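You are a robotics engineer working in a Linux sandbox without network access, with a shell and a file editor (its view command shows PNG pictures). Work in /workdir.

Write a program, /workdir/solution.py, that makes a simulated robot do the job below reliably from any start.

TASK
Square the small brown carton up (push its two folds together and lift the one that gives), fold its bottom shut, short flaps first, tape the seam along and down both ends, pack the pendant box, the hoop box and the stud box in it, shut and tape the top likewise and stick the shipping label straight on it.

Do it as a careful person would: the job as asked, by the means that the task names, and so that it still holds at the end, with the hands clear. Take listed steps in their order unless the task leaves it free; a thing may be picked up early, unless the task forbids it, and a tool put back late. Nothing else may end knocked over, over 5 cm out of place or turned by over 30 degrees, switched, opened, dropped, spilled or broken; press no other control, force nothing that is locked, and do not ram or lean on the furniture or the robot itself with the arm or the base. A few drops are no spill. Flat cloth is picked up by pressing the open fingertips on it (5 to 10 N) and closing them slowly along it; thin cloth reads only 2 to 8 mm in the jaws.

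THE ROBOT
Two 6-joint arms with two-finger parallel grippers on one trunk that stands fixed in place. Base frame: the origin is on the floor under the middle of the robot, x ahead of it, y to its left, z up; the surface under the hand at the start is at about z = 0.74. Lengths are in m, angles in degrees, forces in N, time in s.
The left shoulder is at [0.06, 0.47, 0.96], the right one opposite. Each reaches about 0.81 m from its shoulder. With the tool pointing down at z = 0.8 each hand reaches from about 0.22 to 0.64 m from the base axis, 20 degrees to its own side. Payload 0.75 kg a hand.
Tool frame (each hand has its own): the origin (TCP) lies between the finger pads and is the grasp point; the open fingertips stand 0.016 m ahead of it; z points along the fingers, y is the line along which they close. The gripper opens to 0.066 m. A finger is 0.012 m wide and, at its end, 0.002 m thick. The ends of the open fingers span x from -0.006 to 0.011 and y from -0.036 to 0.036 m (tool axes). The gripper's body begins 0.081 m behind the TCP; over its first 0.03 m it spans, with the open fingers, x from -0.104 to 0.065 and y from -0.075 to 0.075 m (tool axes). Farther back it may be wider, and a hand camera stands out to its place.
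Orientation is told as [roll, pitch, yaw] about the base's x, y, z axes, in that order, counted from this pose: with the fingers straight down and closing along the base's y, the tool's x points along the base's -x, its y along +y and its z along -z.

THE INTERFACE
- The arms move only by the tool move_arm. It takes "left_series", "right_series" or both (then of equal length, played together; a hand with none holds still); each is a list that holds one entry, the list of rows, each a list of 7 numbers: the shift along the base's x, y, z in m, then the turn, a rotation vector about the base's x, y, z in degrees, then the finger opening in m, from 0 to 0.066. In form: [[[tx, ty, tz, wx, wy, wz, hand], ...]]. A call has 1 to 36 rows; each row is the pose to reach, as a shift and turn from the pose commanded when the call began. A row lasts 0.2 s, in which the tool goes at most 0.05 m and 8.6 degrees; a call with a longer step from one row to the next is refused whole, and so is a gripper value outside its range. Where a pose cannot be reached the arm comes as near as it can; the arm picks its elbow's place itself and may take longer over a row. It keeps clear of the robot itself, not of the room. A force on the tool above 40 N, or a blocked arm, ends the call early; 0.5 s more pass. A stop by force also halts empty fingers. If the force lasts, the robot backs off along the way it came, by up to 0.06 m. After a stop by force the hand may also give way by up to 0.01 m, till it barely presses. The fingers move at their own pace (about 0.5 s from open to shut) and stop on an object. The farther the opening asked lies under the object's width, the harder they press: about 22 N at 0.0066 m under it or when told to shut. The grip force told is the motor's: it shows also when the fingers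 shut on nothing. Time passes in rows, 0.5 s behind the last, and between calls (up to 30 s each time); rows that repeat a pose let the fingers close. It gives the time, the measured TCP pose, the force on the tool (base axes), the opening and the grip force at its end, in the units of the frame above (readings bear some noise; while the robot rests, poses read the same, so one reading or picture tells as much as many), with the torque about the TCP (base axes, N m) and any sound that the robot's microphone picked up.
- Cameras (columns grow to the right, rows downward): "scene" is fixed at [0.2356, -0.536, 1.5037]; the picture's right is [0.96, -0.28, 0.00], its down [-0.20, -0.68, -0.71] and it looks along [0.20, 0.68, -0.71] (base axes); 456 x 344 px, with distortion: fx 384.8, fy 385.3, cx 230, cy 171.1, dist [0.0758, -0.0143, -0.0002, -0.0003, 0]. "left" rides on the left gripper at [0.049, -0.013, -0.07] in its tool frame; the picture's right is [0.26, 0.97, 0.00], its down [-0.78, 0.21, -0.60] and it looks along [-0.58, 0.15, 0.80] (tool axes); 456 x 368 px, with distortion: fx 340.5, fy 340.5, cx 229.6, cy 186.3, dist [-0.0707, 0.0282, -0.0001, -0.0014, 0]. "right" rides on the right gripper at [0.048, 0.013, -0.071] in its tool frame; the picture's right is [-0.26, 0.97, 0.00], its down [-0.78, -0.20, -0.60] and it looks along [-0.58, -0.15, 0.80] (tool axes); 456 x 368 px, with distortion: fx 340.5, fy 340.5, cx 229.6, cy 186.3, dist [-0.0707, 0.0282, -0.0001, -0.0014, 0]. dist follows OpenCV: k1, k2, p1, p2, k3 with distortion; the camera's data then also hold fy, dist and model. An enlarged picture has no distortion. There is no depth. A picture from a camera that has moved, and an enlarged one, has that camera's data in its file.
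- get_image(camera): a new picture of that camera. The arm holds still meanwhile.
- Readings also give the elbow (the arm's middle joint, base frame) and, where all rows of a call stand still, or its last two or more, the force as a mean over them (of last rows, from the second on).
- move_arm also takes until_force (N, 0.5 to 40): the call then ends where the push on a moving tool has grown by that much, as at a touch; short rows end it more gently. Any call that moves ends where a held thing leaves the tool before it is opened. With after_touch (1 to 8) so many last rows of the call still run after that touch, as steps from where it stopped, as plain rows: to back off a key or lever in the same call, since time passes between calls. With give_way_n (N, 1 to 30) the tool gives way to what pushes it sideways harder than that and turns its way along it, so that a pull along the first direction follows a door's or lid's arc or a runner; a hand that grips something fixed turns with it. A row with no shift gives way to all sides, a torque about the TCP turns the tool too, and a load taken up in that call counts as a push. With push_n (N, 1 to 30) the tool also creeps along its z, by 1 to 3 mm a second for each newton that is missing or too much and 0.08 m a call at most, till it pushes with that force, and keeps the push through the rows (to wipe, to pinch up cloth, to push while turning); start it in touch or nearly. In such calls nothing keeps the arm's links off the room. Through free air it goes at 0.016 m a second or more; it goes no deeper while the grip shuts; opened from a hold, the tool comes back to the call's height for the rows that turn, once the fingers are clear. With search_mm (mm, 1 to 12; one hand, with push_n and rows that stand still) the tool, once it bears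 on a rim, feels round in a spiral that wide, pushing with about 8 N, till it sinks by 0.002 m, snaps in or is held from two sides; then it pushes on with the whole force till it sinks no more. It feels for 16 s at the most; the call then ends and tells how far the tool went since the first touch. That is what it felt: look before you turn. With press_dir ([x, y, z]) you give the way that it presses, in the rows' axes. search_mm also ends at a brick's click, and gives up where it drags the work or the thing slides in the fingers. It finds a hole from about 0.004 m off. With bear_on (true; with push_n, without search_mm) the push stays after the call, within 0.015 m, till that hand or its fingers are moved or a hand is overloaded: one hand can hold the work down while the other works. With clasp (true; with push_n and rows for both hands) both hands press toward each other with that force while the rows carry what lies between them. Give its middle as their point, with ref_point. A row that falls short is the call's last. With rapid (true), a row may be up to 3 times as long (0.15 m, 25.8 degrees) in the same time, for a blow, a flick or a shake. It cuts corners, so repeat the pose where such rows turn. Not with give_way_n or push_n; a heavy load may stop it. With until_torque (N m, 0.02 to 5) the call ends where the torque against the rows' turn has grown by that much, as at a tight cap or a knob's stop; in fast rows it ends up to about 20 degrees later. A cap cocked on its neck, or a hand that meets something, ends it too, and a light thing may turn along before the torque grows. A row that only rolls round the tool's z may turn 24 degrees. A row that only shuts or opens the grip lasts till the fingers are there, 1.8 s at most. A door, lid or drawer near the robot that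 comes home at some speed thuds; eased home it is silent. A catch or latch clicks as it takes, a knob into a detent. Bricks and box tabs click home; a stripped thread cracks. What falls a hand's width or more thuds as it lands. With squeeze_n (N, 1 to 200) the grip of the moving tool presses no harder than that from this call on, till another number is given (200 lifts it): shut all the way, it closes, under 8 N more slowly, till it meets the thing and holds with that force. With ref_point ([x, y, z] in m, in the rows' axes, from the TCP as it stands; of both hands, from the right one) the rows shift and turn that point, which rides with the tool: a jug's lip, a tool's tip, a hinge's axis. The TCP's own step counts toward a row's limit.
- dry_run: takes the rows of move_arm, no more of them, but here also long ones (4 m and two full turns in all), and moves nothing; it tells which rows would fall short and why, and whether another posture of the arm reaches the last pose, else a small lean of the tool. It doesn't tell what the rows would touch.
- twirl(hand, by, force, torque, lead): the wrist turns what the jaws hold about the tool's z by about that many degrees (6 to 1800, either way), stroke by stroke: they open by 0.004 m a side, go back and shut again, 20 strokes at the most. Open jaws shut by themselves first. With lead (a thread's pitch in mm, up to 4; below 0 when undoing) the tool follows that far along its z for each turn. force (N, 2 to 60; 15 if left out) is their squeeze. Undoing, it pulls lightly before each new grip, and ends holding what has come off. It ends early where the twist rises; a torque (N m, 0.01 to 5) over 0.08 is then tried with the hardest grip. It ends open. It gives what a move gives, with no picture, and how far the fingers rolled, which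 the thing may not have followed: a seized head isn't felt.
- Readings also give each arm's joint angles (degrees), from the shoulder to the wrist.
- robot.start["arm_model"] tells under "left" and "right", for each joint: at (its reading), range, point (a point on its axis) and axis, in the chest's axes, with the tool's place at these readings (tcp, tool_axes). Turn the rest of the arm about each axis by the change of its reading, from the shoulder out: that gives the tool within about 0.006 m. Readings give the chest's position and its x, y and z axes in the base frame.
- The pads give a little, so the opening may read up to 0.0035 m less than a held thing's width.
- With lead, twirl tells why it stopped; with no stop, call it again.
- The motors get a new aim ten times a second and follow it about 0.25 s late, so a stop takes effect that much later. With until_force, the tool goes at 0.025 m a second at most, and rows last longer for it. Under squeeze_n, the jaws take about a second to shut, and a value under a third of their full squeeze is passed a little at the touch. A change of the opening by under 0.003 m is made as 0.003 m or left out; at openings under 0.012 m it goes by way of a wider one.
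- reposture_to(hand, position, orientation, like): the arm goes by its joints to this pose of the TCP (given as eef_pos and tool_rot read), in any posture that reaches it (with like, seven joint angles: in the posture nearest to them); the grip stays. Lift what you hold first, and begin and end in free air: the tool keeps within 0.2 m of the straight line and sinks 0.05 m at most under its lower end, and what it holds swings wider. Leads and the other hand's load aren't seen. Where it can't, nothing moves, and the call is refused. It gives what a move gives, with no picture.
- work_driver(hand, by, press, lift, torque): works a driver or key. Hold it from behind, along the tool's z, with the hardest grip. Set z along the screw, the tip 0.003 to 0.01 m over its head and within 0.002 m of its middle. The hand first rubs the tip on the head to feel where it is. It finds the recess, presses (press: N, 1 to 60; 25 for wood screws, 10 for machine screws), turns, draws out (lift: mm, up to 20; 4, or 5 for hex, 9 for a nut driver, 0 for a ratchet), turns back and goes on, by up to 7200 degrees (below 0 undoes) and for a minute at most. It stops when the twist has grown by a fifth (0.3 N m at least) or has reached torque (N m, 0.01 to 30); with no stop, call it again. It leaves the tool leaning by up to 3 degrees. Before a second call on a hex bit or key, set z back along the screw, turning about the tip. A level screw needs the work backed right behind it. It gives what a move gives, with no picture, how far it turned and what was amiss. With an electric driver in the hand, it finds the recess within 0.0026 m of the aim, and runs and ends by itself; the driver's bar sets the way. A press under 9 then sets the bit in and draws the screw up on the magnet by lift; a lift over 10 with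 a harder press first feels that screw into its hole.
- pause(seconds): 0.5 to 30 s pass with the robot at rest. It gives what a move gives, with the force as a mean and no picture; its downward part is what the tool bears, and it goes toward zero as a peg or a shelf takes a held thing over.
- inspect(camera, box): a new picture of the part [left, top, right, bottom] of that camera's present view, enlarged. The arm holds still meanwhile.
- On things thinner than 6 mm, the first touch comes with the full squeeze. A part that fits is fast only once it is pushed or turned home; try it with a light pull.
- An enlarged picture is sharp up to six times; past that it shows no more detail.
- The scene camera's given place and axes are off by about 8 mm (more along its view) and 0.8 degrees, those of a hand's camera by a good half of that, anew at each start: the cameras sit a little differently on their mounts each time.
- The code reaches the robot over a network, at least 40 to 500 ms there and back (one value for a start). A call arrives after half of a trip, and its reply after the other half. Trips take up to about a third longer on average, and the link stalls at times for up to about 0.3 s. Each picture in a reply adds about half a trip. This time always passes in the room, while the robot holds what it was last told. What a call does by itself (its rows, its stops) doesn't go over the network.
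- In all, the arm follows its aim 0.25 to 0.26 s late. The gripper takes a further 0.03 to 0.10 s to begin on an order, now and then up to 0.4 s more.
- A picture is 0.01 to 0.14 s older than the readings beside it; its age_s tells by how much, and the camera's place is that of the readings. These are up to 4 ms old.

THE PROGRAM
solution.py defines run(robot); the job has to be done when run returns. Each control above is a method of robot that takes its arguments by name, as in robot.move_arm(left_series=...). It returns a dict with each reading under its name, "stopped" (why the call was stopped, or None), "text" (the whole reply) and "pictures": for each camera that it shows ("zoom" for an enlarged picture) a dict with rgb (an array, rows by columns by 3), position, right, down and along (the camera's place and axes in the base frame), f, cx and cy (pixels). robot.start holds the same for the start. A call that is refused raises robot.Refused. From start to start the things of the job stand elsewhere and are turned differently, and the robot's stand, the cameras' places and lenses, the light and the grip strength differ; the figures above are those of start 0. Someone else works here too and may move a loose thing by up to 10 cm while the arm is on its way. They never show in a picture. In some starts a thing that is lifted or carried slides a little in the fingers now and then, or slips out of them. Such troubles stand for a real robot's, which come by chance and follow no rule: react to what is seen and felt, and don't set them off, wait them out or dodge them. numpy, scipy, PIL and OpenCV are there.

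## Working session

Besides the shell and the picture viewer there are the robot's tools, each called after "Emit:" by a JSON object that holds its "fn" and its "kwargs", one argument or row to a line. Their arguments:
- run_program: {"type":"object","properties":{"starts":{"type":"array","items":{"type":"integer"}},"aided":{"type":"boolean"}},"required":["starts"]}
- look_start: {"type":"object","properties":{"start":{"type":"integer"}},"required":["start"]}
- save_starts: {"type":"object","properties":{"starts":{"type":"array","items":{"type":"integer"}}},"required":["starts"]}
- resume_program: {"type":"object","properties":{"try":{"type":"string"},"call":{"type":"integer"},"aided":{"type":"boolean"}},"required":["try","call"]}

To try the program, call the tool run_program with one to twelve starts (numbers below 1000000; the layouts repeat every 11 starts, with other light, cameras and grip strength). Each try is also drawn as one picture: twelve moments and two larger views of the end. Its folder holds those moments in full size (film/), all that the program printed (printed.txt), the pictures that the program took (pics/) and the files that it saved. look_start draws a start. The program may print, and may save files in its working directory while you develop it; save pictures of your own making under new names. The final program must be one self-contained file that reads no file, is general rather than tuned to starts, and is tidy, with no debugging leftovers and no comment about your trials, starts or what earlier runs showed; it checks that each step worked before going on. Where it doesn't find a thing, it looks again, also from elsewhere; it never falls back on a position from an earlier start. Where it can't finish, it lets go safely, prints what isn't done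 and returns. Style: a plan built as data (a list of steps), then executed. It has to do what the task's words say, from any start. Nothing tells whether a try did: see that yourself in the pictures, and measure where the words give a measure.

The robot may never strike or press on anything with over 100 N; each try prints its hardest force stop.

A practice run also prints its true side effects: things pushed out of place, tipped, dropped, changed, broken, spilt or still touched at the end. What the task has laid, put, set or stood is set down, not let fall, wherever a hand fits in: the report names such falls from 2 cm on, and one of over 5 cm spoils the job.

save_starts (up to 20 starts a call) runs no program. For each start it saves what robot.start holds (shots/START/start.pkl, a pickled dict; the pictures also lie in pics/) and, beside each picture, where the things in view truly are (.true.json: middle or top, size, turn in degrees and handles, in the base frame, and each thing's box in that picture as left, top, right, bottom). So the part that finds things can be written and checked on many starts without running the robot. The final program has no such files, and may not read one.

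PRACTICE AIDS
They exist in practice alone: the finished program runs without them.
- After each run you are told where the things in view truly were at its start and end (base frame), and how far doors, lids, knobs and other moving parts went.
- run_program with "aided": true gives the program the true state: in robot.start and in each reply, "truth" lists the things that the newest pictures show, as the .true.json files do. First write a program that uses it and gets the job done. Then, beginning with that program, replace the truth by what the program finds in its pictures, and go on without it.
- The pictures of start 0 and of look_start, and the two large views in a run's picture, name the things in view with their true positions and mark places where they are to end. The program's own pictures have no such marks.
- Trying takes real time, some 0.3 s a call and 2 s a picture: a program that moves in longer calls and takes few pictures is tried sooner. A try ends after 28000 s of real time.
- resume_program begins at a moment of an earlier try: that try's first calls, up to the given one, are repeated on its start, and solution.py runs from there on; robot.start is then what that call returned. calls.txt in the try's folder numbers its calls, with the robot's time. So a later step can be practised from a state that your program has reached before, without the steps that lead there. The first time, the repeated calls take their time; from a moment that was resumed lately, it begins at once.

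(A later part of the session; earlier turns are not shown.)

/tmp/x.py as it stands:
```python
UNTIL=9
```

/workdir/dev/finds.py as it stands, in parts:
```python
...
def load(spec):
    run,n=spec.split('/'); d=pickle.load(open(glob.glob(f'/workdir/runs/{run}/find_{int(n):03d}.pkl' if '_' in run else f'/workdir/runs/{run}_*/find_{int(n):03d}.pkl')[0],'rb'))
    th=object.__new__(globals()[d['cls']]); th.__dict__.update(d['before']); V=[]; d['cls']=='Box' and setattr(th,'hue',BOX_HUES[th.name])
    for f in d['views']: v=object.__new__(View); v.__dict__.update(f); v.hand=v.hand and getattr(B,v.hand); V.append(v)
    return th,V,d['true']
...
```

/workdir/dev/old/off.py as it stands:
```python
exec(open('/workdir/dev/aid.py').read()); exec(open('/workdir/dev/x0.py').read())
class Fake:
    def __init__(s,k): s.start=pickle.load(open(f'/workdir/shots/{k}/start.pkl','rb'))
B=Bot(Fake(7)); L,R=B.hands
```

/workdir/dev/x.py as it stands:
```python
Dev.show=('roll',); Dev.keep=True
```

Emit:
{"fn": "run_program", "kwargs": {
  "starts": [56,62,65,63,59,57],
  "aided": true
}}

```text
start 56: the program ran to its end; ended at 1563 s after 886 calls; force stops 0; side effects: none; picture: runs/108_start56/film.png
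truly, at the start (base frame, m): pendant box middle [0.272, -0.022, 0.757], turned 99.0 degrees; small brown carton inside top [0.376, 0.25, 0.818], turned -82.0 degrees; hoop box middle [0.381, -0.129, 0.757], turned -95.0 degrees; stud box middle [0.269, -0.157, 0.757], turned 151.0 degrees; shipping label middle [0.536, -0.104, 0.815], turned -77.0 degrees; small brown carton back bottom flap middle [0.354, 0.095, 0.751], turned to 0.0 degrees (shut 90.0, open 0.0); small brown carton front bottom flap middle [0.332, 0.243, 0.742], turned to 0.0 degrees (shut 90.0, open 0.0); small brown carton left bottom flap middle [0.332, 0.269, 0.748], turned to 0.0 degrees (shut 90.0, open 0.0); small brown carton right bottom flap middle [0.362, 0.071, 0.744], turned to -0.0 degrees (shut 90.0, open 0.0); small brown carton back wall middle [0.437, 0.107, 0.751], turned to 178.0 degrees (shut 90.0, open 0.0); small brown carton left wall middle [0.412, 0.28, 0.748], turned to 2.0 degrees (shut 90.0, open 0.0); small brown carton right wall middle [0.441, 0.082, 0.744], turned to 2.0 degrees (shut 90.0, open 0.0); small brown carton back top flap middle [0.52, 0.12, 0.751], turned to 0.0 degrees (shut 90.0, open 0.0); small brown carton left top flap middle [0.491, 0.292, 0.748], turned to 0.0 degrees (shut 90.0, open 0.0); small brown carton front top flap middle [0.498, 0.268, 0.742], turned to 0.0 degrees (shut 90.0, open 0.0); label feeder middle [0.573, -0.095, 0.777], turned -77.0 degrees
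truly, at the end (base frame, m): shipping label middle [0.355, 0.116, 0.835], turned -12.0 degrees; red tape gun middle [0.421, 0.496, 0.769], turned 18.0 degrees; small brown carton left wall middle [0.414, 0.208, 0.787], turned to 87.4 degrees (shut 90.0, open 0.0); small brown carton left top flap middle [0.408, 0.17, 0.829], turned to 89.9 degrees (shut 90.0, open 0.0); small brown carton back top flap middle [0.354, 0.113, 0.833], turned to 90.2 degrees (shut 90.0, open 0.0); small brown carton back wall middle [0.317, 0.122, 0.787], turned to 92.6 degrees (shut 90.0, open 0.0); hook bar middle [0.497, -0.52, 0.748], turned -90.0 degrees; small brown carton front top flap middle [0.431, 0.103, 0.833], turned to 90.1 degrees (shut 90.0, open 0.0)
truly, parts that move: small brown carton back bottom flap turns from 90 (shut) to 0 (open) degrees: 0 at the start, 0 to 90.3 on the way, 90 at the end; small brown carton front bottom flap turns from 90 (shut) to 0 (open) degrees: 0 at the start, -0.1 to 90.3 on the way, 90 at the end; small brown carton left bottom flap turns from 90 (shut) to 0 (open) degrees: 0 at the start, 0 to 96.3 on the way, 89.7 at the end; small brown carton right bottom flap turns from 90 (shut) to 0 (open) degrees: -0 at the start, -0 to 96.2 on the way, 89.7 at the end; small brown carton back wall turns from 90 (shut) to 0 (open) degrees: 178 at the start, 45 to 178 on the way, 92.6 at the end; small brown carton left wall turns from 90 (shut) to 0 (open) degrees: 2 at the start, 2 to 135 on the way, 87.4 at the end; small brown carton right wall turns from 90 (shut) to 0 (open) degrees: 2 at the start, 2 to 135 on the way, 87.4 at the end; small brown carton back top flap turns from 90 (shut) to 0 (open) degrees: 0 at the start, -2.2 to 90.3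 on the way, 90.2 at the end
<string>:34: UserWarning: Optimal rotation is not uniquely or poorly defined for the given sets of vectors.
END t 1562

start 62: the program ran to its end; ended at 721 s after 506 calls; force stops 0; side effects: tape gun is still touched; picture: runs/108_start62/film.png
truly, at the start (base frame, m): pendant box middle [0.26, -0.044, 0.757], turned 0.0 degrees; small brown carton inside top [0.33, 0.275, 0.818], turned -90.0 degrees; hoop box middle [0.549, 0.082, 0.757], turned -180.0 degrees; stud box middle [0.413, -0.146, 0.757], turned 34.0 degrees; shipping label middle [0.563, -0.05, 0.815], turned -90.0 degrees; small brown carton left wall middle [0.37, 0.3, 0.748], turned to 2.0 degrees (shut 90.0, open 0.0); small brown carton left top flap middle [0.45, 0.3, 0.748], turned to 0.0 degrees (shut 90.0, open 0.0); small brown carton left bottom flap middle [0.29, 0.3, 0.748], turned to 0.0 degrees (shut 90.0, open 0.0); small brown carton front top flap middle [0.454, 0.275, 0.742], turned to 0.0 degrees (shut 90.0, open 0.0); small brown carton front bottom flap middle [0.286, 0.275, 0.742], turned to 0.0 degrees (shut 90.0, open 0.0); small brown carton back wall middle [0.37, 0.125, 0.751], turned to 178.0 degrees (shut 90.0, open 0.0); small brown carton back top flap middle [0.454, 0.125, 0.751], turned to 0.0 degrees (shut 90.0, open 0.0); small brown carton back bottom flap middle [0.286, 0.125, 0.751], turned to 0.0 degrees (shut 90.0, open 0.0); small brown carton right wall middle [0.37, 0.1, 0.744], turned to 2.0 degrees (shut 90.0, open 0.0); small brown carton right top flap middle [0.45, 0.1, 0.744], turned to -0.0 degrees (shut 90.0, open 0.0); small brown carton right bottom flap middle [0.29, 0.1, 0.744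], turned to -0.0 degrees (shut 90.0, open 0.0)
truly, at the end (base frame, m): small brown carton middle [0.318, 0.133, 0.861], turned -101.0 degrees; shipping label middle [0.563, -0.05, 0.815], turned -90.0 degrees; red tape gun middle [0.101, 0.309, 1.338], turned -30.0 degrees; small brown carton right wall middle [0.374, 0.018, 0.861], turned to 89.9 degrees (shut 90.0, open 0.0); small brown carton right bottom flap middle [0.381, 0.056, 0.905], turned to 86.8 degrees (shut 90.0, open 0.0); small brown carton right top flap middle [0.374, 0.018, 0.782], turned to -0.0 degrees (shut 90.0, open 0.0); small brown carton front bottom flap middle [0.347, 0.128, 0.932], turned to 48.8 degrees (shut 90.0, open 0.0); small brown carton back bottom flap middle [0.442, 0.109, 0.933], turned to 47.1 degrees (shut 90.0, open 0.0); small brown carton back wall middle [0.469, 0.103, 0.861], turned to 90.1 degrees (shut 90.0, open 0.0); small brown carton front top flap middle [0.318, 0.133, 0.778], turned to 0.1 degrees (shut 90.0, open 0.0); small brown carton back top flap middle [0.469, 0.103, 0.778], turned to 0.7 degrees (shut 90.0, open 0.0); small brown carton left bottom flap middle [0.406, 0.181, 0.905], turned to 86.8 degrees (shut 90.0, open 0.0); label feeder middle [0.601, -0.05, 0.777], turned -90.0 degrees; small brown carton left top flap middle [0.414, 0.218, 0.782], turned to 0.0 degrees (shut 90.0, open 0.0); black fan pendant middle [0.505, -0.315, 0.77], turned -90.0 degrees; gold fan pendant middle [0.541, -0.315, 0.77], turned -90.0 degrees
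truly, parts that move: small brown carton left wall turns from 90 (shut) to 0 (open) degrees: 2 at the start, 2 to 135 on the way, 89.9 at the end; small brown carton left top flap turns from 90 (shut) to 0 (open) degrees: 0 at the start, 0 to 0 on the way, 0 at the end; small brown carton left bottom flap turns from 90 (shut) to 0 (open) degrees: 0 at the start, 0 to 97.5 on the way, 86.8 at the end; small brown carton front top flap turns from 90 (shut) to 0 (open) degrees: 0 at the start, -0.5 to 3.5 on the way, 0.1 at the end; small brown carton front bottom flap turns from 90 (shut) to 0 (open) degrees: 0 at the start, -1.4 to 90.3 on the way, 48.8 at the end; small brown carton back wall turns from 90 (shut) to 0 (open) degrees: 178 at the start, 45 to 178 on the way, 90.1 at the end; small brown carton back top flap turns from 90 (shut) to 0 (open) degrees: 0 at the start, -2 to 2.8 on the way, 0.7 at the end; small brown carton back bottom flap turns from 90 (shut) to 0 (open) degrees: 0 at the start, 0 to 90.3 on the way, 47.1 at the end
RETRY 389 ('hold_top',) Failed('reposture_to is refused: it found no way there; nothing moved') i:116 i:105 a:374 a:413 a:427 a:426 a:427 a:421 a:274
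RETRY 442 ('hold_top',) Failed('reposture_to is refused: it found no way there; nothing moved') i:116 i:105 a:374 a:413 a:426 a:421 a:274
STOP 499 ('raise_gun',) Failed('stopped (left hand): the arm was blocked (upper arm on something outside); the commanded pose is now the measured one') i:93 a:374 a:413 a:430

start 65: the program ran to its end; ended at 240 s after 160 calls; force stops 0; side effects: none; picture: runs/108_start65/film.png
truly, at the start (base frame, m): pendant box middle [0.347, 0.066, 0.757], turned 19.0 degrees; small brown carton inside top [0.286, 0.181, 0.819], turned 8.0 degrees; hoop box middle [0.242, -0.11, 0.757], turned -96.0 degrees; stud box middle [0.395, -0.042, 0.757], turned -25.0 degrees; shipping label middle [0.57, -0.018, 0.815], turned -106.0 degrees; small brown carton left bottom flap middle [0.266, 0.137, 0.748], turned to 0.0 degrees (shut 90.0, open 0.0); small brown carton front bottom flap middle [0.292, 0.137, 0.742], turned to -0.0 degrees (shut 90.0, open 0.0); small brown carton back wall middle [0.428, 0.241, 0.751], turned to 178.0 degrees (shut 90.0, open 0.0); small brown carton left wall middle [0.255, 0.216, 0.748], turned to 2.0 degrees (shut 90.0, open 0.0); small brown carton back top flap middle [0.416, 0.324, 0.751], turned to 0.0 degrees (shut 90.0, open 0.0); small brown carton left top flap middle [0.244, 0.295, 0.748], turned to 0.0 degrees (shut 90.0, open 0.0); small brown carton front top flap middle [0.268, 0.303, 0.742], turned to -0.0 degrees (shut 90.0, open 0.0); small brown carton back bottom flap middle [0.44, 0.159, 0.751], turned to 0.0 degrees (shut 90.0, open 0.0); black fan pendant middle [0.455, -0.315, 0.77], turned -90.0 degrees; label feeder middle [0.607, -0.029, 0.777],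 turned -106.0 degrees; gold fan pendant middle [0.491, -0.315, 0.77], turned -90.0 degrees
truly, at the end (base frame, m): small brown carton middle [0.28, 0.22, 0.742], turned 8.0 degrees; pendant box middle [0.289, -0.385, 0.757], turned 89.0 degrees; small brown carton inside top [0.286, 0.181, 0.819], turned 8.0 degrees; hoop box middle [0.285, -0.599, 0.757], turned -90.0 degrees; stud box middle [0.284, -0.49, 0.757], turned -90.0 degrees; shipping label middle [0.57, -0.018, 0.815], turned -106.0 degrees; red tape gun middle [0.354, 0.504, 0.769], turned 10.0 degrees; small brown carton left top flap middle [0.244, 0.295, 0.748], turned to 0.0 degrees (shut 90.0, open 0.0); small brown carton front top flap middle [0.268, 0.303, 0.742], turned to -0.0 degrees (shut 90.0, open 0.0); small brown carton back top flap middle [0.416, 0.324, 0.751], turned to 0.0 degrees (shut 90.0, open 0.0); small brown carton left wall middle [0.255, 0.216, 0.748], turned to 2.0 degrees (shut 90.0, open 0.0); small brown carton back wall middle [0.428, 0.241, 0.751], turned to 178.0 degrees (shut 90.0, open 0.0); hook bar middle [0.447, -0.52, 0.748], turned -90.0 degrees; small brown carton left bottom flap middle [0.266, 0.137, 0.748], turned to 0.0 degrees (shut 90.0, open 0.0); small brown carton front bottom flap middle [0.292, 0.137, 0.742], turned to -0.0 degrees (shut 90.0, open 0.0); small brown carton back bottom flap middle [0.44, 0.159, 0.751], turned to 0.0 degrees (shut 90.0, open 0.0)
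truly, parts that move: small brown carton left bottom flap turns from 90 (shut) to 0 (open) degrees: 0 at the start, 0 to 0 on the way, 0 at the end; small brown carton front bottom flap turns from 90 (shut) to 0 (open) degrees: -0 at the start, -0 to -0 on the way, -0 at the end; small brown carton back wall turns from 90 (shut) to 0 (open) degrees: 178 at the start, 178 to 178 on the way, 178 at the end; small brown carton left wall turns from 90 (shut) to 0 (open) degrees: 2 at the start, 2 to 2 on the way, 2 at the end; small brown carton back top flap turns from 90 (shut) to 0 (open) degrees: 0 at the start, 0 to 0 on the way, 0 at the end; small brown carton left top flap turns from 90 (shut) to 0 (open) degrees: 0 at the start, 0 to 0 on the way, 0 at the end; small brown carton front top flap turns from 90 (shut) to 0 (open) degrees: -0 at the start, -0 to -0 on the way, -0 at the end; small brown carton back bottom flap turns from 90 (shut) to 0 (open) degrees: 0 at the start, 0 to 0 on the way, 0 at the end
RETRY 145 ('slide_blank',) Failed('no hand gets at the carton') g:42 e:211 e:199 e:178 e:195
RETRY 152 ('slide_blank',) Failed('no hand gets at the carton') g:42 e:211 e:199 e:178 e:195
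STOP 159 ('slide_blank',) Failed('no hand gets at the carton') g:42 e:211 e:199 e:178 e:195

start 63: the program ran to its end; ended at 1392 s after 1055 calls; force stops 0; side effects: none; picture: runs/108_start63/film.png
truly, at the start (base frame, m): small brown carton middle [0.394, 0.352, 0.742], turned -97.0 degrees; pendant box middle [0.268, 0.061, 0.757], turned 78.0 degrees; small brown carton inside top [0.355, 0.357, 0.818], turned -97.0 degrees; hoop box middle [0.376, -0.038, 0.757], turned 11.0 degrees; stud box middle [0.581, 0.184, 0.757], turned -147.0 degrees; shipping label middle [0.581, 0.043, 0.815], turned -86.0 degrees; small brown carton right bottom flap middle [0.295, 0.188, 0.744], turned to -0.0 degrees (shut 90.0, open 0.0); small brown carton left bottom flap middle [0.318, 0.386, 0.748], turned to 0.0 degrees (shut 90.0, open 0.0); small brown carton front bottom flap middle [0.311, 0.362, 0.742], turned to 0.0 degrees (shut 90.0, open 0.0); small brown carton right wall middle [0.374, 0.178, 0.744], turned to 2.0 degrees (shut 90.0, open 0.0); small brown carton left wall middle [0.397, 0.377, 0.748], turned to 2.0 degrees (shut 90.0, open 0.0); small brown carton back bottom flap middle [0.294, 0.213, 0.751], turned to 0.0 degrees (shut 90.0, open 0.0); small brown carton back wall middle [0.377, 0.203, 0.751], turned to 178.0 degrees (shut 90.0, open 0.0); small brown carton right top flap middle [0.453, 0.169, 0.744], turned to -0.0 degrees (shut 90.0, open 0.0); small brown carton left top flap middle [0.477, 0.368, 0.748], turned to 0.0 degrees (shut 90.0, open 0.0); small brown carton front top flap middle [0.478, 0.342, 0.742], turned to 0.0 degrees (shut 90.0, open 0.0)
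truly, at the end (base frame, m): small brown carton middle [0.448, 0.211, 0.787], turned -91.0 degrees; shipping label middle [0.33, 0.214, 0.835], turned -1.0 degrees; small brown carton left top flap middle [0.375, 0.274, 0.829], turned to 89.8 degrees (shut 90.0, open 0.0); small brown carton left wall middle [0.374, 0.312, 0.787], turned to 87.7 degrees (shut 90.0, open 0.0); small brown carton back top flap middle [0.333, 0.208, 0.833], turned to 90.1 degrees (shut 90.0, open 0.0); small brown carton back wall middle [0.295, 0.209, 0.787], turned to 92.3 degrees (shut 90.0, open 0.0); small brown carton front top flap middle [0.41, 0.212, 0.833], turned to 90.1 degrees (shut 90.0, open 0.0); red tape gun middle [0.434, 0.652, 0.769], turned 7.0 degrees; small brown carton right top flap middle [0.369, 0.146, 0.829], turned to 89.8 degrees (shut 90.0, open 0.0); small brown carton right wall middle [0.369, 0.108, 0.787], turned to 87.7 degrees (shut 90.0, open 0.0)
truly, parts that move: small brown carton right bottom flap turns from 90 (shut) to 0 (open) degrees: -0 at the start, -0 to 92.6 on the way, 89.7 at the end; small brown carton left bottom flap turns from 90 (shut) to 0 (open) degrees: 0 at the start, 0 to 92.7 on the way, 89.7 at the end; small brown carton front bottom flap turns from 90 (shut) to 0 (open) degrees: 0 at the start, 0 to 90.3 on the way, 90 at the end; small brown carton right wall turns from 90 (shut) to 0 (open) degrees: 2 at the start, 2 to 135 on the way, 87.7 at the end; small brown carton left wall turns from 90 (shut) to 0 (open) degrees: 2 at the start, 2 to 135 on the way, 87.7 at the end; small brown carton back bottom flap turns from 90 (shut) to 0 (open) degrees: 0 at the start, 0 to 90.3 on the way, 90 at the end; small brown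 carton back wall turns from 90 (shut) to 0 (open) degrees: 178 at the start, 45 to 178 on the way, 92.3 at the end; small brown carton right top flap turns from 90 (shut) to 0 (open) degrees: -0 at the start, -0 to 97 on the way, 89.8 at the end
<string>:34: UserWarning: Optimal rotation is not uniquely or poorly defined for the given sets of vectors.
RETRY 447 ('start_tape',) Failed('the tape does not stick to the wall') i:163 i:157
END t 1392

start 59: the program ran to its end; ended at 1024 s after 543 calls; force stops 0; side effects: none; picture: runs/108_start59/film.png
truly, at the start (base frame, m): pendant box middle [0.44, 0.081, 0.757], turned 13.0 degrees; small brown carton inside top [0.391, 0.392, 0.818], turned -127.0 degrees; hoop box middle [0.287, -0.03, 0.757], turned 49.0 degrees; stud box middle [0.482, -0.109, 0.757], turned 145.0 degrees; shipping label middle [0.594, 0.054, 0.815], turned -101.0 degrees; small brown carton left wall middle [0.438, 0.388, 0.748], turned to 2.0 degrees (shut 90.0, open 0.0); small brown carton back wall middle [0.333, 0.248, 0.751], turned to 178.0 degrees (shut 90.0, open 0.0); small brown carton left top flap middle [0.502, 0.341, 0.748], turned to 0.0 degrees (shut 90.0, open 0.0); small brown carton front top flap middle [0.49, 0.318, 0.742], turned to 0.0 degrees (shut 90.0, open 0.0); small brown carton left bottom flap middle [0.374, 0.436, 0.748], turned to 0.0 degrees (shut 90.0, open 0.0); small brown carton front bottom flap middle [0.356, 0.418, 0.742], turned to 0.0 degrees (shut 90.0, open 0.0); small brown carton back top flap middle [0.401, 0.198, 0.751], turned to 0.0 degrees (shut 90.0, open 0.0); small brown carton back bottom flap middle [0.266, 0.298, 0.751], turned to 0.0 degrees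 (shut 90.0, open 0.0); small brown carton right wall middle [0.318, 0.228, 0.744], turned to 2.0 degrees (shut 90.0, open 0.0); small brown carton right top flap middle [0.383, 0.18, 0.744], turned to -0.0 degrees (shut 90.0, open 0.0); red tape gun middle [0.404, 0.604, 0.769], turned 10.0 degrees
truly, at the end (base frame, m): small brown carton middle [0.447, 0.082, 0.787], turned -95.0 degrees; pendant box middle [0.292, -0.38, 0.757], turned 90.0 degrees; hoop box middle [0.292, -0.6, 0.757], turned 91.0 degrees; shipping label middle [0.594, 0.054, 0.815], turned -101.0 degrees; small brown carton left top flap middle [0.38, 0.19, 0.867], turned to 0.0 degrees (shut 90.0, open 0.0); small brown carton left wall middle [0.38, 0.19, 0.787], turned to 89.5 degrees (shut 90.0, open 0.0); small brown carton front top flap middle [0.447, 0.082, 0.871], turned to 0.3 degrees (shut 90.0, open 0.0); small brown carton back top flap middle [0.294, 0.094, 0.871], turned to 0.7 degrees (shut 90.0, open 0.0); small brown carton back wall middle [0.294, 0.094, 0.787], turned to 90.5 degrees (shut 90.0, open 0.0); small brown carton front bottom flap middle [0.409, 0.085, 0.742], turned to 90.1 degrees (shut 90.0, open 0.0); small brown carton back bottom flap middle [0.332, 0.091, 0.742], turned to 90.1 degrees (shut 90.0, open 0.0); small brown carton right bottom flap middle [0.365, 0.025, 0.745], turned to 89.8 degrees (shut 90.0, open 0.0); small brown carton right top flap middle [0.361, -0.013, 0.867], turned to -0.0 degrees (shut 90.0, open 0.0); small brown carton right wall middle [0.361, -0.013, 0.787], turned to 89.5 degrees (shut 90.0, open 0.0); label feeder middle [0.631, 0.046, 0.777], turned -101.0 degrees; red tape gun middle [0.413, 0.599, 0.769], turned 4.0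 degrees
truly, parts that move: small brown carton left wall turns from 90 (shut) to 0 (open) degrees: 2 at the start, 2 to 135 on the way, 89.5 at the end; small brown carton back wall turns from 90 (shut) to 0 (open) degrees: 178 at the start, 45 to 178 on the way, 90.5 at the end; small brown carton left top flap turns from 90 (shut) to 0 (open) degrees: 0 at the start, 0 to 0 on the way, 0 at the end; small brown carton front top flap turns from 90 (shut) to 0 (open) degrees: 0 at the start, -1.6 to 2.3 on the way, 0.3 at the end; small brown carton left bottom flap turns from 90 (shut) to 0 (open) degrees: 0 at the start, 0 to 96.9 on the way, 89.8 at the end; small brown carton front bottom flap turns from 90 (shut) to 0 (open) degrees: 0 at the start, -0.1 to 90.3 on the way, 90.1 at the end; small brown carton back top flap turns from 90 (shut) to 0 (open) degrees: 0 at the start, -0.3 to 3.2 on the way, 0.7 at the end; small brown carton back bottom flap turns from 90 (shut) to 0 (open) degrees: 0 at the start, -1.2 to 90.3 on the way, 90.1 at the end
RETRY 518 ('place_for_packing',) Failed('the right hand has no posture for [ 0.355 -0.091  0.845]') h:111 h:100 h:92 h:45 e:178 h:40 a:371
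RETRY 530 ('place_for_packing',) Failed('the right hand has no posture for [ 0.355 -0.091  0.845]') h:111 h:100 h:92 h:45 e:178 h:40 a:371
STOP 540 ('place_for_packing',) Failed('the right hand has no posture for [ 0.355 -0.091  0.845]') h:111 h:100 h:92 h:45 e:178 h:40 a:371

start 57: the program ran to its end; ended at 1378 s after 953 calls; force stops 0; side effects: none; picture: runs/108_start57/film.png
truly, at the start (base frame, m): small brown carton middle [0.449, 0.245, 0.742], turned -64.0 degrees; pendant box middle [0.477, -0.168, 0.757], turned 6.0 degrees; small brown carton inside top [0.413, 0.228, 0.819], turned -64.0 degrees; hoop box middle [0.354, 0.016, 0.757], turned -90.0 degrees; stud box middle [0.539, -0.058, 0.757], turned -76.0 degrees; shipping label middle [0.619, -0.081, 0.815], turned -91.0 degrees; small brown carton left bottom flap middle [0.366, 0.233, 0.748], turned to 0.0 degrees (shut 90.0, open 0.0); small brown carton front bottom flap middle [0.373, 0.209, 0.742], turned to -0.0 degrees (shut 90.0, open 0.0); small brown carton left wall middle [0.438, 0.268, 0.748], turned to 2.0 degrees (shut 90.0, open 0.0); small brown carton left top flap middle [0.51, 0.303, 0.748], turned to 0.0 degrees (shut 90.0, open 0.0); small brown carton back bottom flap middle [0.438, 0.074, 0.751], turned to 0.0 degrees (shut 90.0, open 0.0); small brown carton front top flap middle [0.524, 0.282, 0.742], turned to -0.0 degrees (shut 90.0, open 0.0); small brown carton back wall middle [0.514, 0.11, 0.751], turned to 178.0 degrees (shut 90.0, open 0.0); small brown carton right bottom flap middle [0.453, 0.053, 0.744], turned to -0.0 degrees (shut 90.0, open 0.0); small brown carton back top flap middle [0.589, 0.147, 0.751], turned to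 0.0 degrees (shut 90.0, open 0.0); hook bar middle [0.597, -0.52, 0.748], turned -90.0 degrees
truly, at the end (base frame, m): small brown carton middle [0.49, 0.096, 0.787], turned -101.0 degrees; shipping label middle [0.381, 0.117, 0.835], turned -9.0 degrees; red tape gun middle [0.516, 0.448, 0.769], turned 14.0 degrees; small brown carton left wall middle [0.434, 0.21, 0.787], turned to 89.7 degrees (shut 90.0, open 0.0); small brown carton left top flap middle [0.427, 0.172, 0.829], turned to 89.8 degrees (shut 90.0, open 0.0); small brown carton back top flap middle [0.377, 0.116, 0.833], turned to 90.1 degrees (shut 90.0, open 0.0); small brown carton back wall middle [0.339, 0.124, 0.787], turned to 90.3 degrees (shut 90.0, open 0.0)
truly, parts that move: small brown carton left bottom flap turns from 90 (shut) to 0 (open) degrees: 0 at the start, 0 to 92.7 on the way, 89.7 at the end; small brown carton front bottom flap turns from 90 (shut) to 0 (open) degrees: -0 at the start, -0 to 90.3 on the way, 90 at the end; small brown carton left wall turns from 90 (shut) to 0 (open) degrees: 2 at the start, 2 to 135 on the way, 89.7 at the end; small brown carton left top flap turns from 90 (shut) to 0 (open) degrees: 0 at the start, 0 to 95.7 on the way, 89.8 at the end; small brown carton back bottom flap turns from 90 (shut) to 0 (open) degrees: 0 at the start, 0 to 90.3 on the way, 90 at the end; small brown carton front top flap turns from 90 (shut) to 0 (open) degrees: -0 at the start, -0.9 to 90.3 on the way, 90.1 at the end; small brown carton back wall turns from 90 (shut) to 0 (open) degrees: 178 at the start, 45 to 178 on the way, 90.3 at the end; small brown carton right bottom flap turns from 90 (shut) to 0 (open) degrees: -0 at the start, -0 to 93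 on the way, 89.7 at the end
RETRY 398 ('hold_top',) Failed('a hand falls short of its aim') i:116 i:106 a:322 a:298
RETRY 508 ('lay_gun',) Failed('stopped (left hand): the held thing left the tool; the commanded pose is now the measured one') i:197 e:32 a:413 a:430
END t 1378
```

```bash
cd /workdir && ls runs/108_start56 runs/108_start56/film | head -40 | paste -s; grep -v "^  f[0-9]\|^==" runs/108_start56/log.txt | cut -c1-170 | sed 's/  */ /g' | tail -62
```

```text
runs/108_start56:	calls.txt	film	film.png	find_007.pkl	find_008.pkl	find_009.pkl	find_010.pkl	find_011.pkl	find_012.pkl	find_013.pkl	find_014.pkl	find_015.pkl	find_016.pkl	find_017.pkl	find_018.pkl	find_019.pkl	find_020.pkl	find_021.pkl	find_022.pkl	find_023.pkl	find_024.pkl	find_025.pkl	find_026.pkl	find_027.pkl	find_028.pkl	find_029.pkl	find_030.pkl	find_031.pkl	find_032.pkl	find_033.pkl	find_034.pkl	find_035.pkl	find_036.pkl	find_037.pkl	find_038.pkl	find_039.pkl	find_040.pkl	find_041.pkl	find_042.pkl
 # 419 heard: rip
 420 [-0.116 -0.041 63. -7.5 ] F [2. 6. 0.] roller [-109 -8 -45] err [8 2 4] [ 1 -2 0] th 67 axis u,z [-2 2]
 # 421 heard: rip
 422 [-0.116 -0.041 50. -7.5 ] F [ 0. 6. -10.] roller [-107 -4 -38] err [ 7 -1 3] [ 0 -2 -1] th 57 axis u,z [-1 1]
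 424 [-0.116 -0.041 38. -7.5 ] F [ 1. 7. -10.] roller [-108 -5 -36] err [10 -1 3] [ 0 -3 0] th 46 axis u,z [-1 1]
 # 425 heard: snap
 426 [-0.116 -0.041 30. -7.5 ] F [ 1. 7. -8.] roller [-109 -4 -35] err [11 0 2] [ 0 -3 0] th 38 axis u,z [0 1]
 c [ 0.368 -0.027 0.787] yaw -92 phi 87 bB:90 fB:90 lB:90 rB:90
 | pend [78 24 24] y6 t0 a0
 c [ 0.368 -0.024 0.787] yaw -92 phi 87 bB:90 fB:90 lB:90 rB:90
 | pend [68 23 24] y5 t0 a0 | hoop [-75 24 24] y2 t0 a0
 c [ 0.368 -0.025 0.787] yaw -92 phi 87 bB:90 fB:90 lB:90 rB:90
 | pend [71 24 24] y4 t0 a0 | hoop [-73 25 24] y2 t0 a0 | stud [ 2 20 22] y-0 t4 a0
 fold 0: 98 true 96
 fold 1: 95 true 95
 fold 2: 55 true 54
 fold 2: 55 true 53
 fold 3: 38 true 35
 taken, grip 33 roller [-424 94 -41] err [-2 0 -1] [1 1 0] th -31 axis u,z [-20 44]
 sight grip [-0.087 -0.027 -0.003] tau 51 roller [139 -7 -12] err [-1 3 -5] [0 0 0] th 9 axis u,z [0 0]
 sight grip [-0.089 -0.025 -0.005] tau 51 roller [139 -7 -12] err [-3 2 -7] [0 0 0] th 9 axis u,z [0 0]
 fold 2: 88 true 89
 fold 3: 90 true 90
 755 [ 0.13 -0.044 8. ] F [ 5. -15. -4.] roller [131 -2 -44] err [-3 1 -5] [0 0 3] th 8 axis u,z [-2 0]
 # 756 heard: rip
 757 [ 0.116 -0.044 8. 3. ] F [-6. 7. -5.] roller [117 -1 -38] err [-9 5 -5] [1 2 0] th 6 axis u,z [0 1]
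 759 [ 0.116 -0.044 8. 6.3 ] F [-7. 8. -6.] roller [116 2 -40] err [-21 5 -2] [ 1 6 -1] th 3 axis u,z [1 1]
 # 760 heard: rip
 761 [ 0.116 -0.006 8. 6.3 ] F [ -1. -6. -10.] roller [116 2 -9] err [-24 5 -1] [ 1 6 -1] th 3 axis u,z [1 1]
 763 [ 0.083 0.022 12. ] F [ 6. -13. -4.] roller [85 -2 23] err [-5 2 -4] [0 1 1] th 13 axis u,z [-1 0]
 # 764 heard: rip
 765 [ 0.083 0.012 12. 0. 10. ] F [ 2. -4. 10.] roller [83 -7 11] err [-6 3 -4] [0 1 1] th 12 axis u,z [-1 1]
 # 766 heard: rip
 767 [ 0.075 0.012 14. 0. 10. ] F [ 5. -11. 2.] roller [77 -8 12] err [-6 3 -5] [0 2 1] th 14 axis u,z [-1 1]
 # 770 heard: rip
 771 [ 0.04 0.012 18. 0. 10. ] F [ 4. -9. 2.] roller [36 -5 11] err [-5 2 -4] [0 2 1] th 16 axis u,z [-2 1]
 # 772 heard: rip, rip
 773 [-0.01 0.012 24. 0. 10. ] F [ 5. -7. 2.] roller [-18 -4 12] err [-4 2 -5] [0 1 1] th 20 axis u,z [-1 1]
 # 774 heard: rip, rip
 775 [-0.07 0.012 38. 0. 10. ] F [ 6. -5. 2.] roller [-77 -3 12] err [-5 3 -5] [1 2 1] th 31 axis u,z [-3 0]
 fold 2: 90 true 90
 fold 3: 70 true 90
 # 784 heard: rip
 785 [-0.122 -0.003 63. ] F [-7. -2. -2.] roller [-131 -1 -4] err [ 1 8 -5] [0 1 3] th 62 axis u,z [-3 0]
 787 [-0.13 -0.008 63. ] F [ 2. -2. -1.] roller [-139 -6 -9] err [ 1 7 -5] [0 1 2] th 62 axis u,z [-3 0]
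 789 [-0.116 -0.008 63. -3. ] F [1. 4. 0.] roller [-119 -10 -9] err [ 4 7 -2] [1 0 2] th 64 axis u,z [-3 1]
 791 [-0.13 -0.008 63. ] F [-0. -1. -9.] roller [-142 1 -10] err [ 4 6 -3] [0 0 2] th 61 axis u,z [-3 0]
 793 [-0.116 -0.008 63. -3. ] F [ 1. 3. -1.] roller [-118 -6 -8] err [ 3 7 -3] [1 0 2] th 64 axis u,z [-3 1]
 # 794 heard: rip
 795 [-0.116 -0.008 63. -7.5 ] F [-4. 6. 0.] roller [-118 -7 -13] err [10 8 7] [ 0 -3 3] th 65 axis u,z [-4 1]
 # 796 heard: rip
 797 [-0.116 -0.033 63. -7.5 ] F [3. 7. 0.] roller [-117 -11 -40] err [11 9 8] [ 0 -4 3] th 65 axis u,z [-5 1]
 # 798 heard: rip
 799 [-0.116 -0.033 50. -7.5 ] F [ 7. 7. -10.] roller [-116 -11 -34] err [12 8 5] [ 0 -4 3] th 55 axis u,z [-4 2]
 # 800 heard: snap
 801 [-0.116 -0.033 38. -7.5 ] F [ 1. 6. -11.] roller [-117 -11 -33] err [17 9 7] [ 1 -6 2] th 43 axis u,z [-3 3]
 refined [-1.018 0.684 0.557]
 refined [-0.762 -1.378 0.645]
 refined [-0.668 -0.658 0.583]
 c [0.396 0.107 0.787] yaw -103 phi 87 bt:90 ft:90 lB:90 lt:90
 label [ 1 -37 0] yaw 0.6 0 [0.835, 0.835] a 0
END t 1562
```

View /workdir/runs/108_start56/film.png

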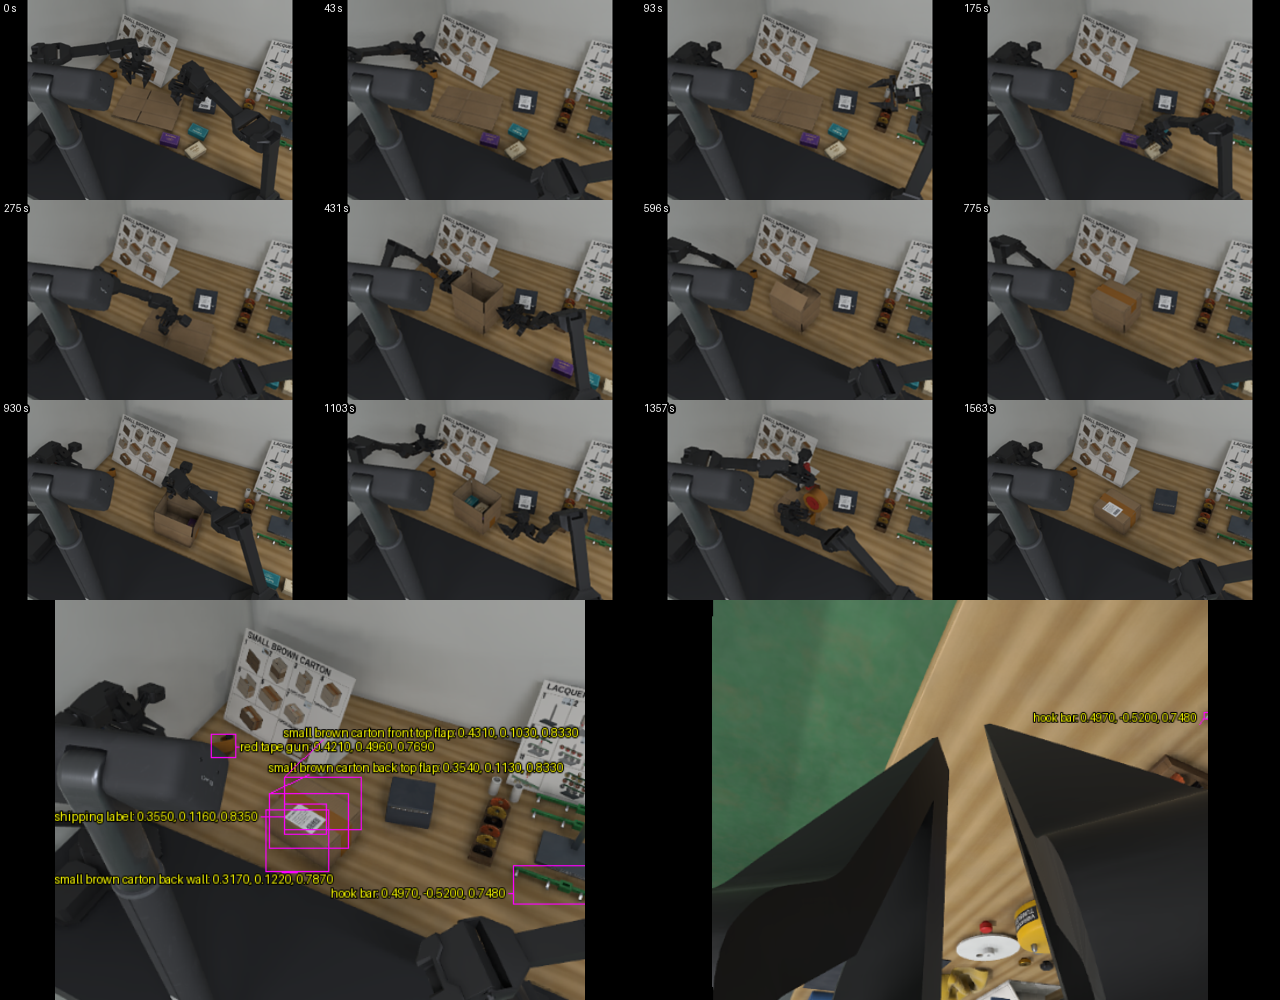

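```bash
cd /workdir && sed -n '/== 10 /,$p' runs/108_start62/log.txt | cut -c1-170 | sed 's/  */ /g' | head -50; echo; sed -n '/== 1 /,$p' runs/108_start65/log.txt | cut -c1-200 | sed 's/  */ /g' | head -8; grep edge runs/108_start65/log.txt; echo;  sed -n '/== 20 /,$p' runs/108_start59/log.txt | cut -c1-200 | sed 's/  */ /g' | head -9; grep edge runs/108_start59/log.txt; echo; grep -B8 -A3 "RETRY 398" runs/108_start57/log.txt | cut -c1-200 | sed 's/  */ /g'
```

```text
== 10 ('fold_near_flap',) done: call 320 t 454 rss 162
 fold 2: 48 true 53
 fold 3: 35 true 33
 f29 carton s q0.74 [0.404 0.13 ] [-102, 88, 86, 88, 51, 34] err [-1, -3, 0, 1, -2, 0, -2, 1] 0s
== 11 ('fold_far_flap',) done: call 339 t 484 rss 162
 f30 carton s q0.71 [0.404 0.13 ] [-102, 88, 86, 88, 52, 34] err [-1, -2, 0, 1, -2, 0, -1, 1] 0s
 f31 carton s q0.73 [0.402 0.109] [-102, 89, 88, 87, 49, 34] err [0, -2, 0, 0, 1, 1, 0, 1] 0s
== 12 ('place_for_taping',) done: call 358 t 508 rss 162
 f32 tape g s q0.78 [0.453 0.513] [11] err [0, 1, 2] 0s
 taken, grip 32 roller [-416 95 -112] err [-3 6 0] [3 0 1] th -28 axis u,z [-16 43]
== 13 ('take_gun',) done: call 375 t 530 rss 163
 sight grip [-0.078 -0.027 -0.005] tau 50 roller [133 -2 1] err [ 3 -3 -3] [-1 0 -1] th 10 axis u,z [1 0]
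 sight grip [-0.078 -0.025 -0.002] tau 52 roller [133 -2 1] err [-2 5 -3] [ 0 1 -2] th 10 axis u,z [1 0]
== 14 ('raise_gun',) done: call 383 t 542 rss 166
 f33 carton s q0.71 [0.402 0.109] [-101, 90, 87, 87, 48, 34] err [0, -2, 0, 0, -1, 0, 0, 1] 0s
RETRY 389 ('hold_top',) Failed('reposture_to is refused: it found no way there; nothing moved') i:116 i:105 a:374 a:413 a:427 a:426 a:427 a:421 a:274
 c [0.402 0.111 0.861] yaw -102 phi 89 bB:33 fB:48 lB:87 rB:86
== 12 ('place_for_taping',) done: call 406 t 582 rss 166
 f34 tape g s q0.78 [0.449 0.518] [18] err [0, 1, 2] 0s
 taken, grip 32 roller [-419 101 -110] err [ 0 1 -3] [1 1 0] th -30 axis u,z [-18 44]
== 13 ('take_gun',) done: call 420 t 600 rss 166
 sight grip [-0.082 -0.025 -0.002] tau 49 roller [135 -16 -11] err [ 2 -1 -4] [-1 0 -1] th 9 axis u,z [1 2]
 sight grip [-0.08 -0.024 -0.004] tau 51 roller [134 -15 -11] err [-1 4 -2] [ 1 1 -1] th 9 axis u,z [1 2]
== 14 ('raise_gun',) done: call 428 t 612 rss 166
 f35 carton s q0.71 [0.402 0.109] [-101, 90, 87, 87, 48, 34] err [0, -2, 0, 0, -1, 0, 0, 1] 0s
 f36 carton s q0.56 [0.4 0.113] [-104, 89, 90, 90, 90, 92] err [-3, 3, -2, -1, 0, 0, 1, 2] 0s
 fold 2: 30 true 89
 fold 3: 48 true 90
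 f37 carton sr q0.31 [0.446 0.148] [-92, 87, 90, 90, 51, 36] err [41, 36, 9, -3, 3, 3, 1, -12] 3s
RETRY 442 ('hold_top',) Failed('reposture_to is refused: it found no way there; nothing moved') i:116 i:105 a:374 a:413 a:426 a:421 a:274
 c [0.405 0.112 0.861] yaw -101 phi 90 bB:48 fB:50 lB:87 rB:87
 # 444 right hand out of reach, approached as far as the arm can: row 1 (row 1: the arm would meet the other arm; short by 0.032 m and 2.
 f38 carton s q0.61 [0.404 0.11 ] [-101, 90, 88, 87, 51, 36] err [0, -1, 0, 0, 1, 1, 1, -12] 0s
 f39 carton s q0.62 [0.405 0.11 ] [-101, 90, 88, 87, 51, 36] err [0, -1, 0, 0, 1, 0, 1, -12] 0s
 f40 carton s q0.62 [0.402 0.11 ] [-102, 90, 88, 87, 49, 36] err [0, -2, 0, 0, 1, 0, 0, -11] 0s
== 12 ('place_for_taping',) done: call 482 t 697 rss 166
 f41 tape g s q0.76 [0.453 0.513] [18] err [0, 1, 1] 0s
 taken, grip 32 roller [-414 102 -112] err [ 1 -2 -3] [1 1 0] th -30 axis u,z [-19 44]
== 13 ('take_gun',) done: call 497 t 716 rss 166
 # 499 the left upper arm leant on something, up to 37 N
 # 499 hardest press of base, trunk or arm so far: 36 N
 # 499 stopped (left hand): the arm was blocked (upper arm on something outside); the commanded pose is now the measured one
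STOP 499 ('raise_gun',) Failed('stopped (left hand): the arm was blocked (upper arm on something outside); the commanded pose is now the measured one') i:93 a:374 a:413 a
 c [0.402 0.111 0.861] yaw -102 phi 90 bB:47 fB:49 lB:87 rB:87

== 1 ('clear_boxes',) done: call 143 t 217 rss 203
 f13 carton s q0.85 [0.28 0.221] [9, 1] err [2, 0, 0, -1] 0s
== 2 ('see_blank',) done: call 145 t 218 rss 203
RETRY 145 ('slide_blank',) Failed('no hand gets at the carton') g:42 e:211 e:199 e:178 e:195
 c [0.352 0.232 0.746] yaw 8 phi 2 
 f14 carton s q0.86 [0.28 0.221] [9, 1] err [2, 0, 0, -1] 0s
== 2 ('see_blank',) done: call 152 t 228 rss 203
RETRY 152 ('slide_blank',) Failed('no hand gets at the carton') g:42 e:211 e:199 e:178 e:195
edge 0.165 tip [ 0.524 -0.004] leaflet 0.59 display 0.45

== 20 ('turn_over',) done: call 517 t 973 rss 229
 why: right 9 of 9 q [ 23. 37. 111. 110. 64. -164.] [ 41. 47. 122. 130. 73. -163.] {'display': (-10, 7, 13)}
 why: right 9 of 9 q [ 23. 37. 111. -70. -73. 16.] [ 41. 47. 122. -50. -64. 17.] {'display': (-10, 7, 13)}
RETRY 518 ('place_for_packing',) Failed('the right hand has no posture for [ 0.355 -0.091 0.845]') h:111 h:100 h:92 h:45 e:178 h:40 a:371
 c [0.37 0.088 0.787] yaw -96 phi 90 bB:90 fB:90 lB:90 rB:90
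 why: right 9 of 9 q [ 23. 37. 111. 110. 64. -164.] [ 41. 47. 122. 130. 73. -163.] {'display': (-10, 7, 13)}
 why: right 9 of 9 q [ 23. 37. 111. -70. -73. 16.] [ 41. 47. 122. -50. -64. 17.] {'display': (-10, 7, 13)}
RETRY 530 ('place_for_packing',) Failed('the right hand has no posture for [ 0.355 -0.091 0.845]') h:111 h:100 h:92 h:45 e:178 h:40 a:371
 c [0.37 0.088 0.787] yaw -96 phi 90 bB:90 fB:90 rB:90
edge 0.200 tip [0.547 0.06 ] leaflet 0.60 display 0.40

 f34 tape g s q0.70 [0.532 0.521] [12] err [-1, -3, 1] 0s
 taken, grip 32 roller [-438 156 -118] err [-3 0 1] [ 1 2 -1] th -29 axis u,z [-20 43]
== 13 ('take_gun',) done: call 381 t 566 rss 247
 sight grip [-0.087 -0.027 -0.002] tau 52 roller [141 -2 -13] err [-1 0 -3] [-1 0 0] th 9 axis u,z [ 0 -1]
 sight grip [-0.09 -0.025 -0.007] tau 53 roller [141 -2 -13] err [-5 2 -6] [1 1 0] th 9 axis u,z [ 0 -1]
== 14 ('raise_gun',) done: call 389 t 578 rss 249
 f35 carton s q0.65 [0.422 0.107] [-102, 89, 88, 85, 48, 32] err [-1, -1, -1, 0, 0, -1, -1, 1] 0s
 # 398 right hand out of reach, approached as far as the arm can: row 1 (row 1: the arm would meet the other arm; short by 0.016 m and 2.
RETRY 398 ('hold_top',) Failed('a hand falls short of its aim') i:116 i:106 a:322 a:298
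 c [0.423 0.108 0.861] yaw -101 phi 89 bB:32 fB:48 lB:88 rB:86
 # 400 right hand out of reach, approached as far as the arm can: row 7 (row 7: the arm would meet the other arm; short by 0.01 m and 0.0
 # 400 the right wrist leant on something, up to 5 N
```

View /workdir/runs/108_start62/film.png

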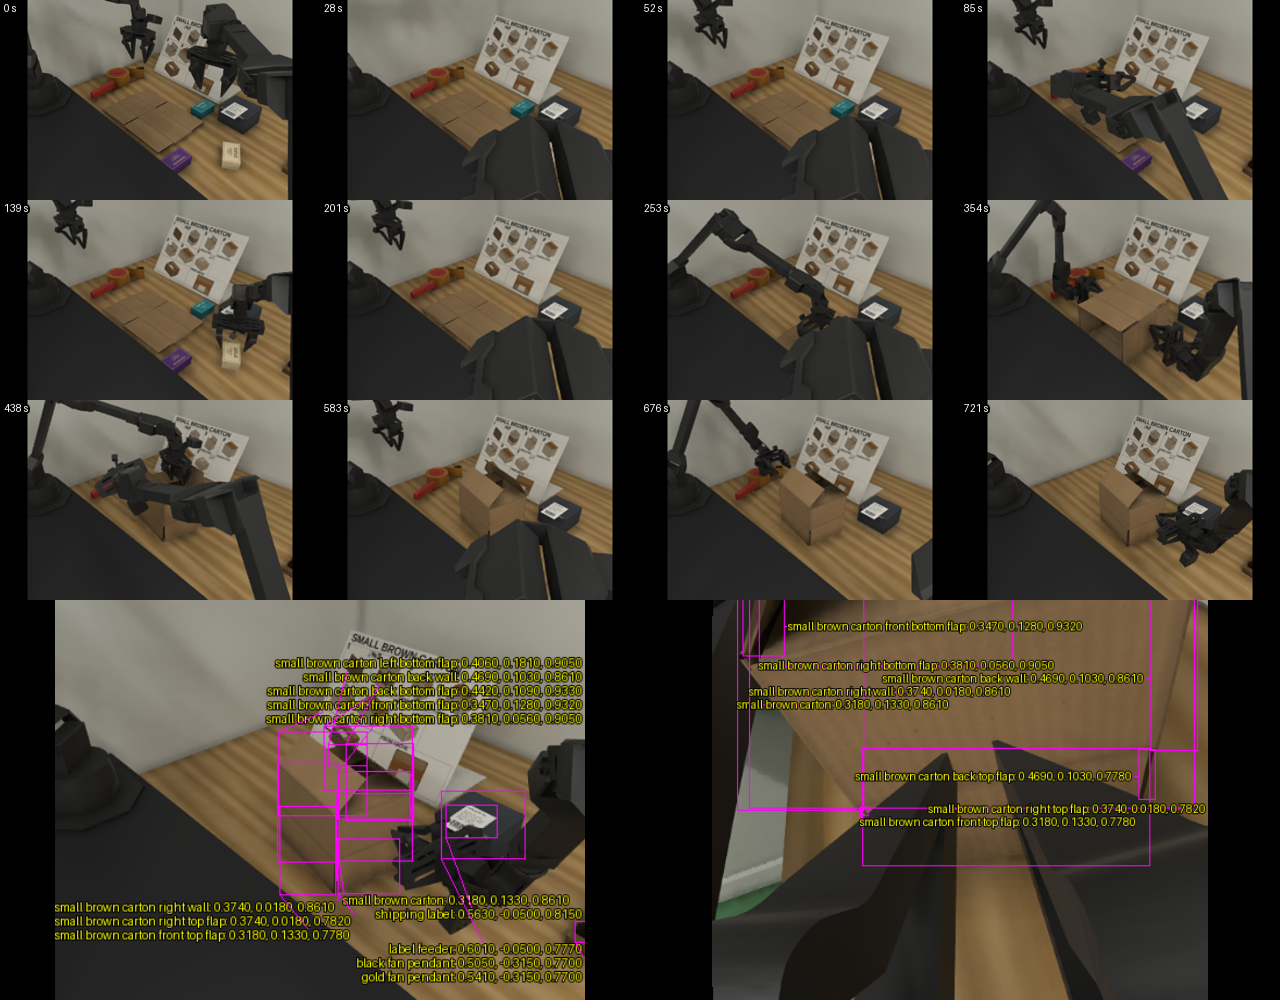

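```bash
cd /workdir && cat dev/off.py; python3 - <<'EOF'
import json,glob
seen={}
for f in sorted(glob.glob('shots/*/pics/*.true.json')):
    k=int(f.split('/')[1])%11
    for t in json.load(open(f))['things']:
        if 'carton' in t['name'] or 'box' in t['name'] or 'label' in t['name'] or 'gun' in t['name']: continue
        seen.setdefault(t['name'],{})[k]=(t.get('centre') or t.get('top'),t.get('size'),t.get('yaw'))
for n,d in seen.items(): print(n,list(d.values())[0][1:],{k:v[0] for k,v in sorted(d.items())[:4]})
EOF
```

```text
"""off.py: exec, then J=at_mark(run,k) gives a job on the ideal robot in the state of a mark"""
src_=open('/workdir/dev/fake.py').read(); exec(src_[:src_.index("exec(open('/workdir/dev/x.py')")])
def at_mark(run,k):
    global F
    d=glob.glob(f'/workdir/runs/{run}*')[0]; F=Fake(int(d.split('start')[-1])%11); J=Dev.job=Job(F); restore(J,glob.glob(f'{d}/mark_{k:02d}_*')[0])
    for h in J.hands: h.sag=np.zeros(6); h.way=np.zeros(6); h.offset=np.zeros(6); F.q[h.side]=h.q; F.w[h.side]=h.w; h.command=F.cmd[h.side]=h.fk(h.q)
    J.bot.last=F.reply(); return J
def detail(bot,h,q):
    m,r=h.balls(q); o=bot.hands[h is bot.left]; om,orr=o.balls(o.q); D=norm(m[0][:,None]-om[0])-r[:,None]-orr
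    return {**{n:(round(1000*d.min()),int(d.argmin())) for n,b in bot.blocks.items() for d in [b.distance(m[0])-r] if d.min()<.03},'other':(round(1000*D.min()),*map(int,np.unravel_index(D.argmin(),D.shape)))}
black fan pendant ([0.05, 0.003, 0.049], -90.0) {4: [0.505, -0.215, 0.77], 5: [0.455, -0.315, 0.77], 6: [0.555, -0.315, 0.77], 8: [0.505, -0.165, 0.77]}
hook bar ([0.245, 0.045, 0.016], -90.0) {2: [0.597, -0.52, 0.748], 9: [0.547, -0.42, 0.748]}
rack foot ([0.16, 0.11, 0.238], -90.0) {2: [0.705, -0.52, 0.859], 9: [0.655, -0.42, 0.859]}
gold fan pendant ([0.05, 0.003, 0.049], -90.0) {3: [0.591, -0.315, 0.77], 6: [0.591, -0.315, 0.77]}
leaflet ([0.42, 0.193, 0.265], -95.0) {10: [0.687, 0.31, 0.873]}
copper fan pendant ([0.05, 0.003, 0.049], -90.0) {5: [0.527, -0.315, 0.77]}
```

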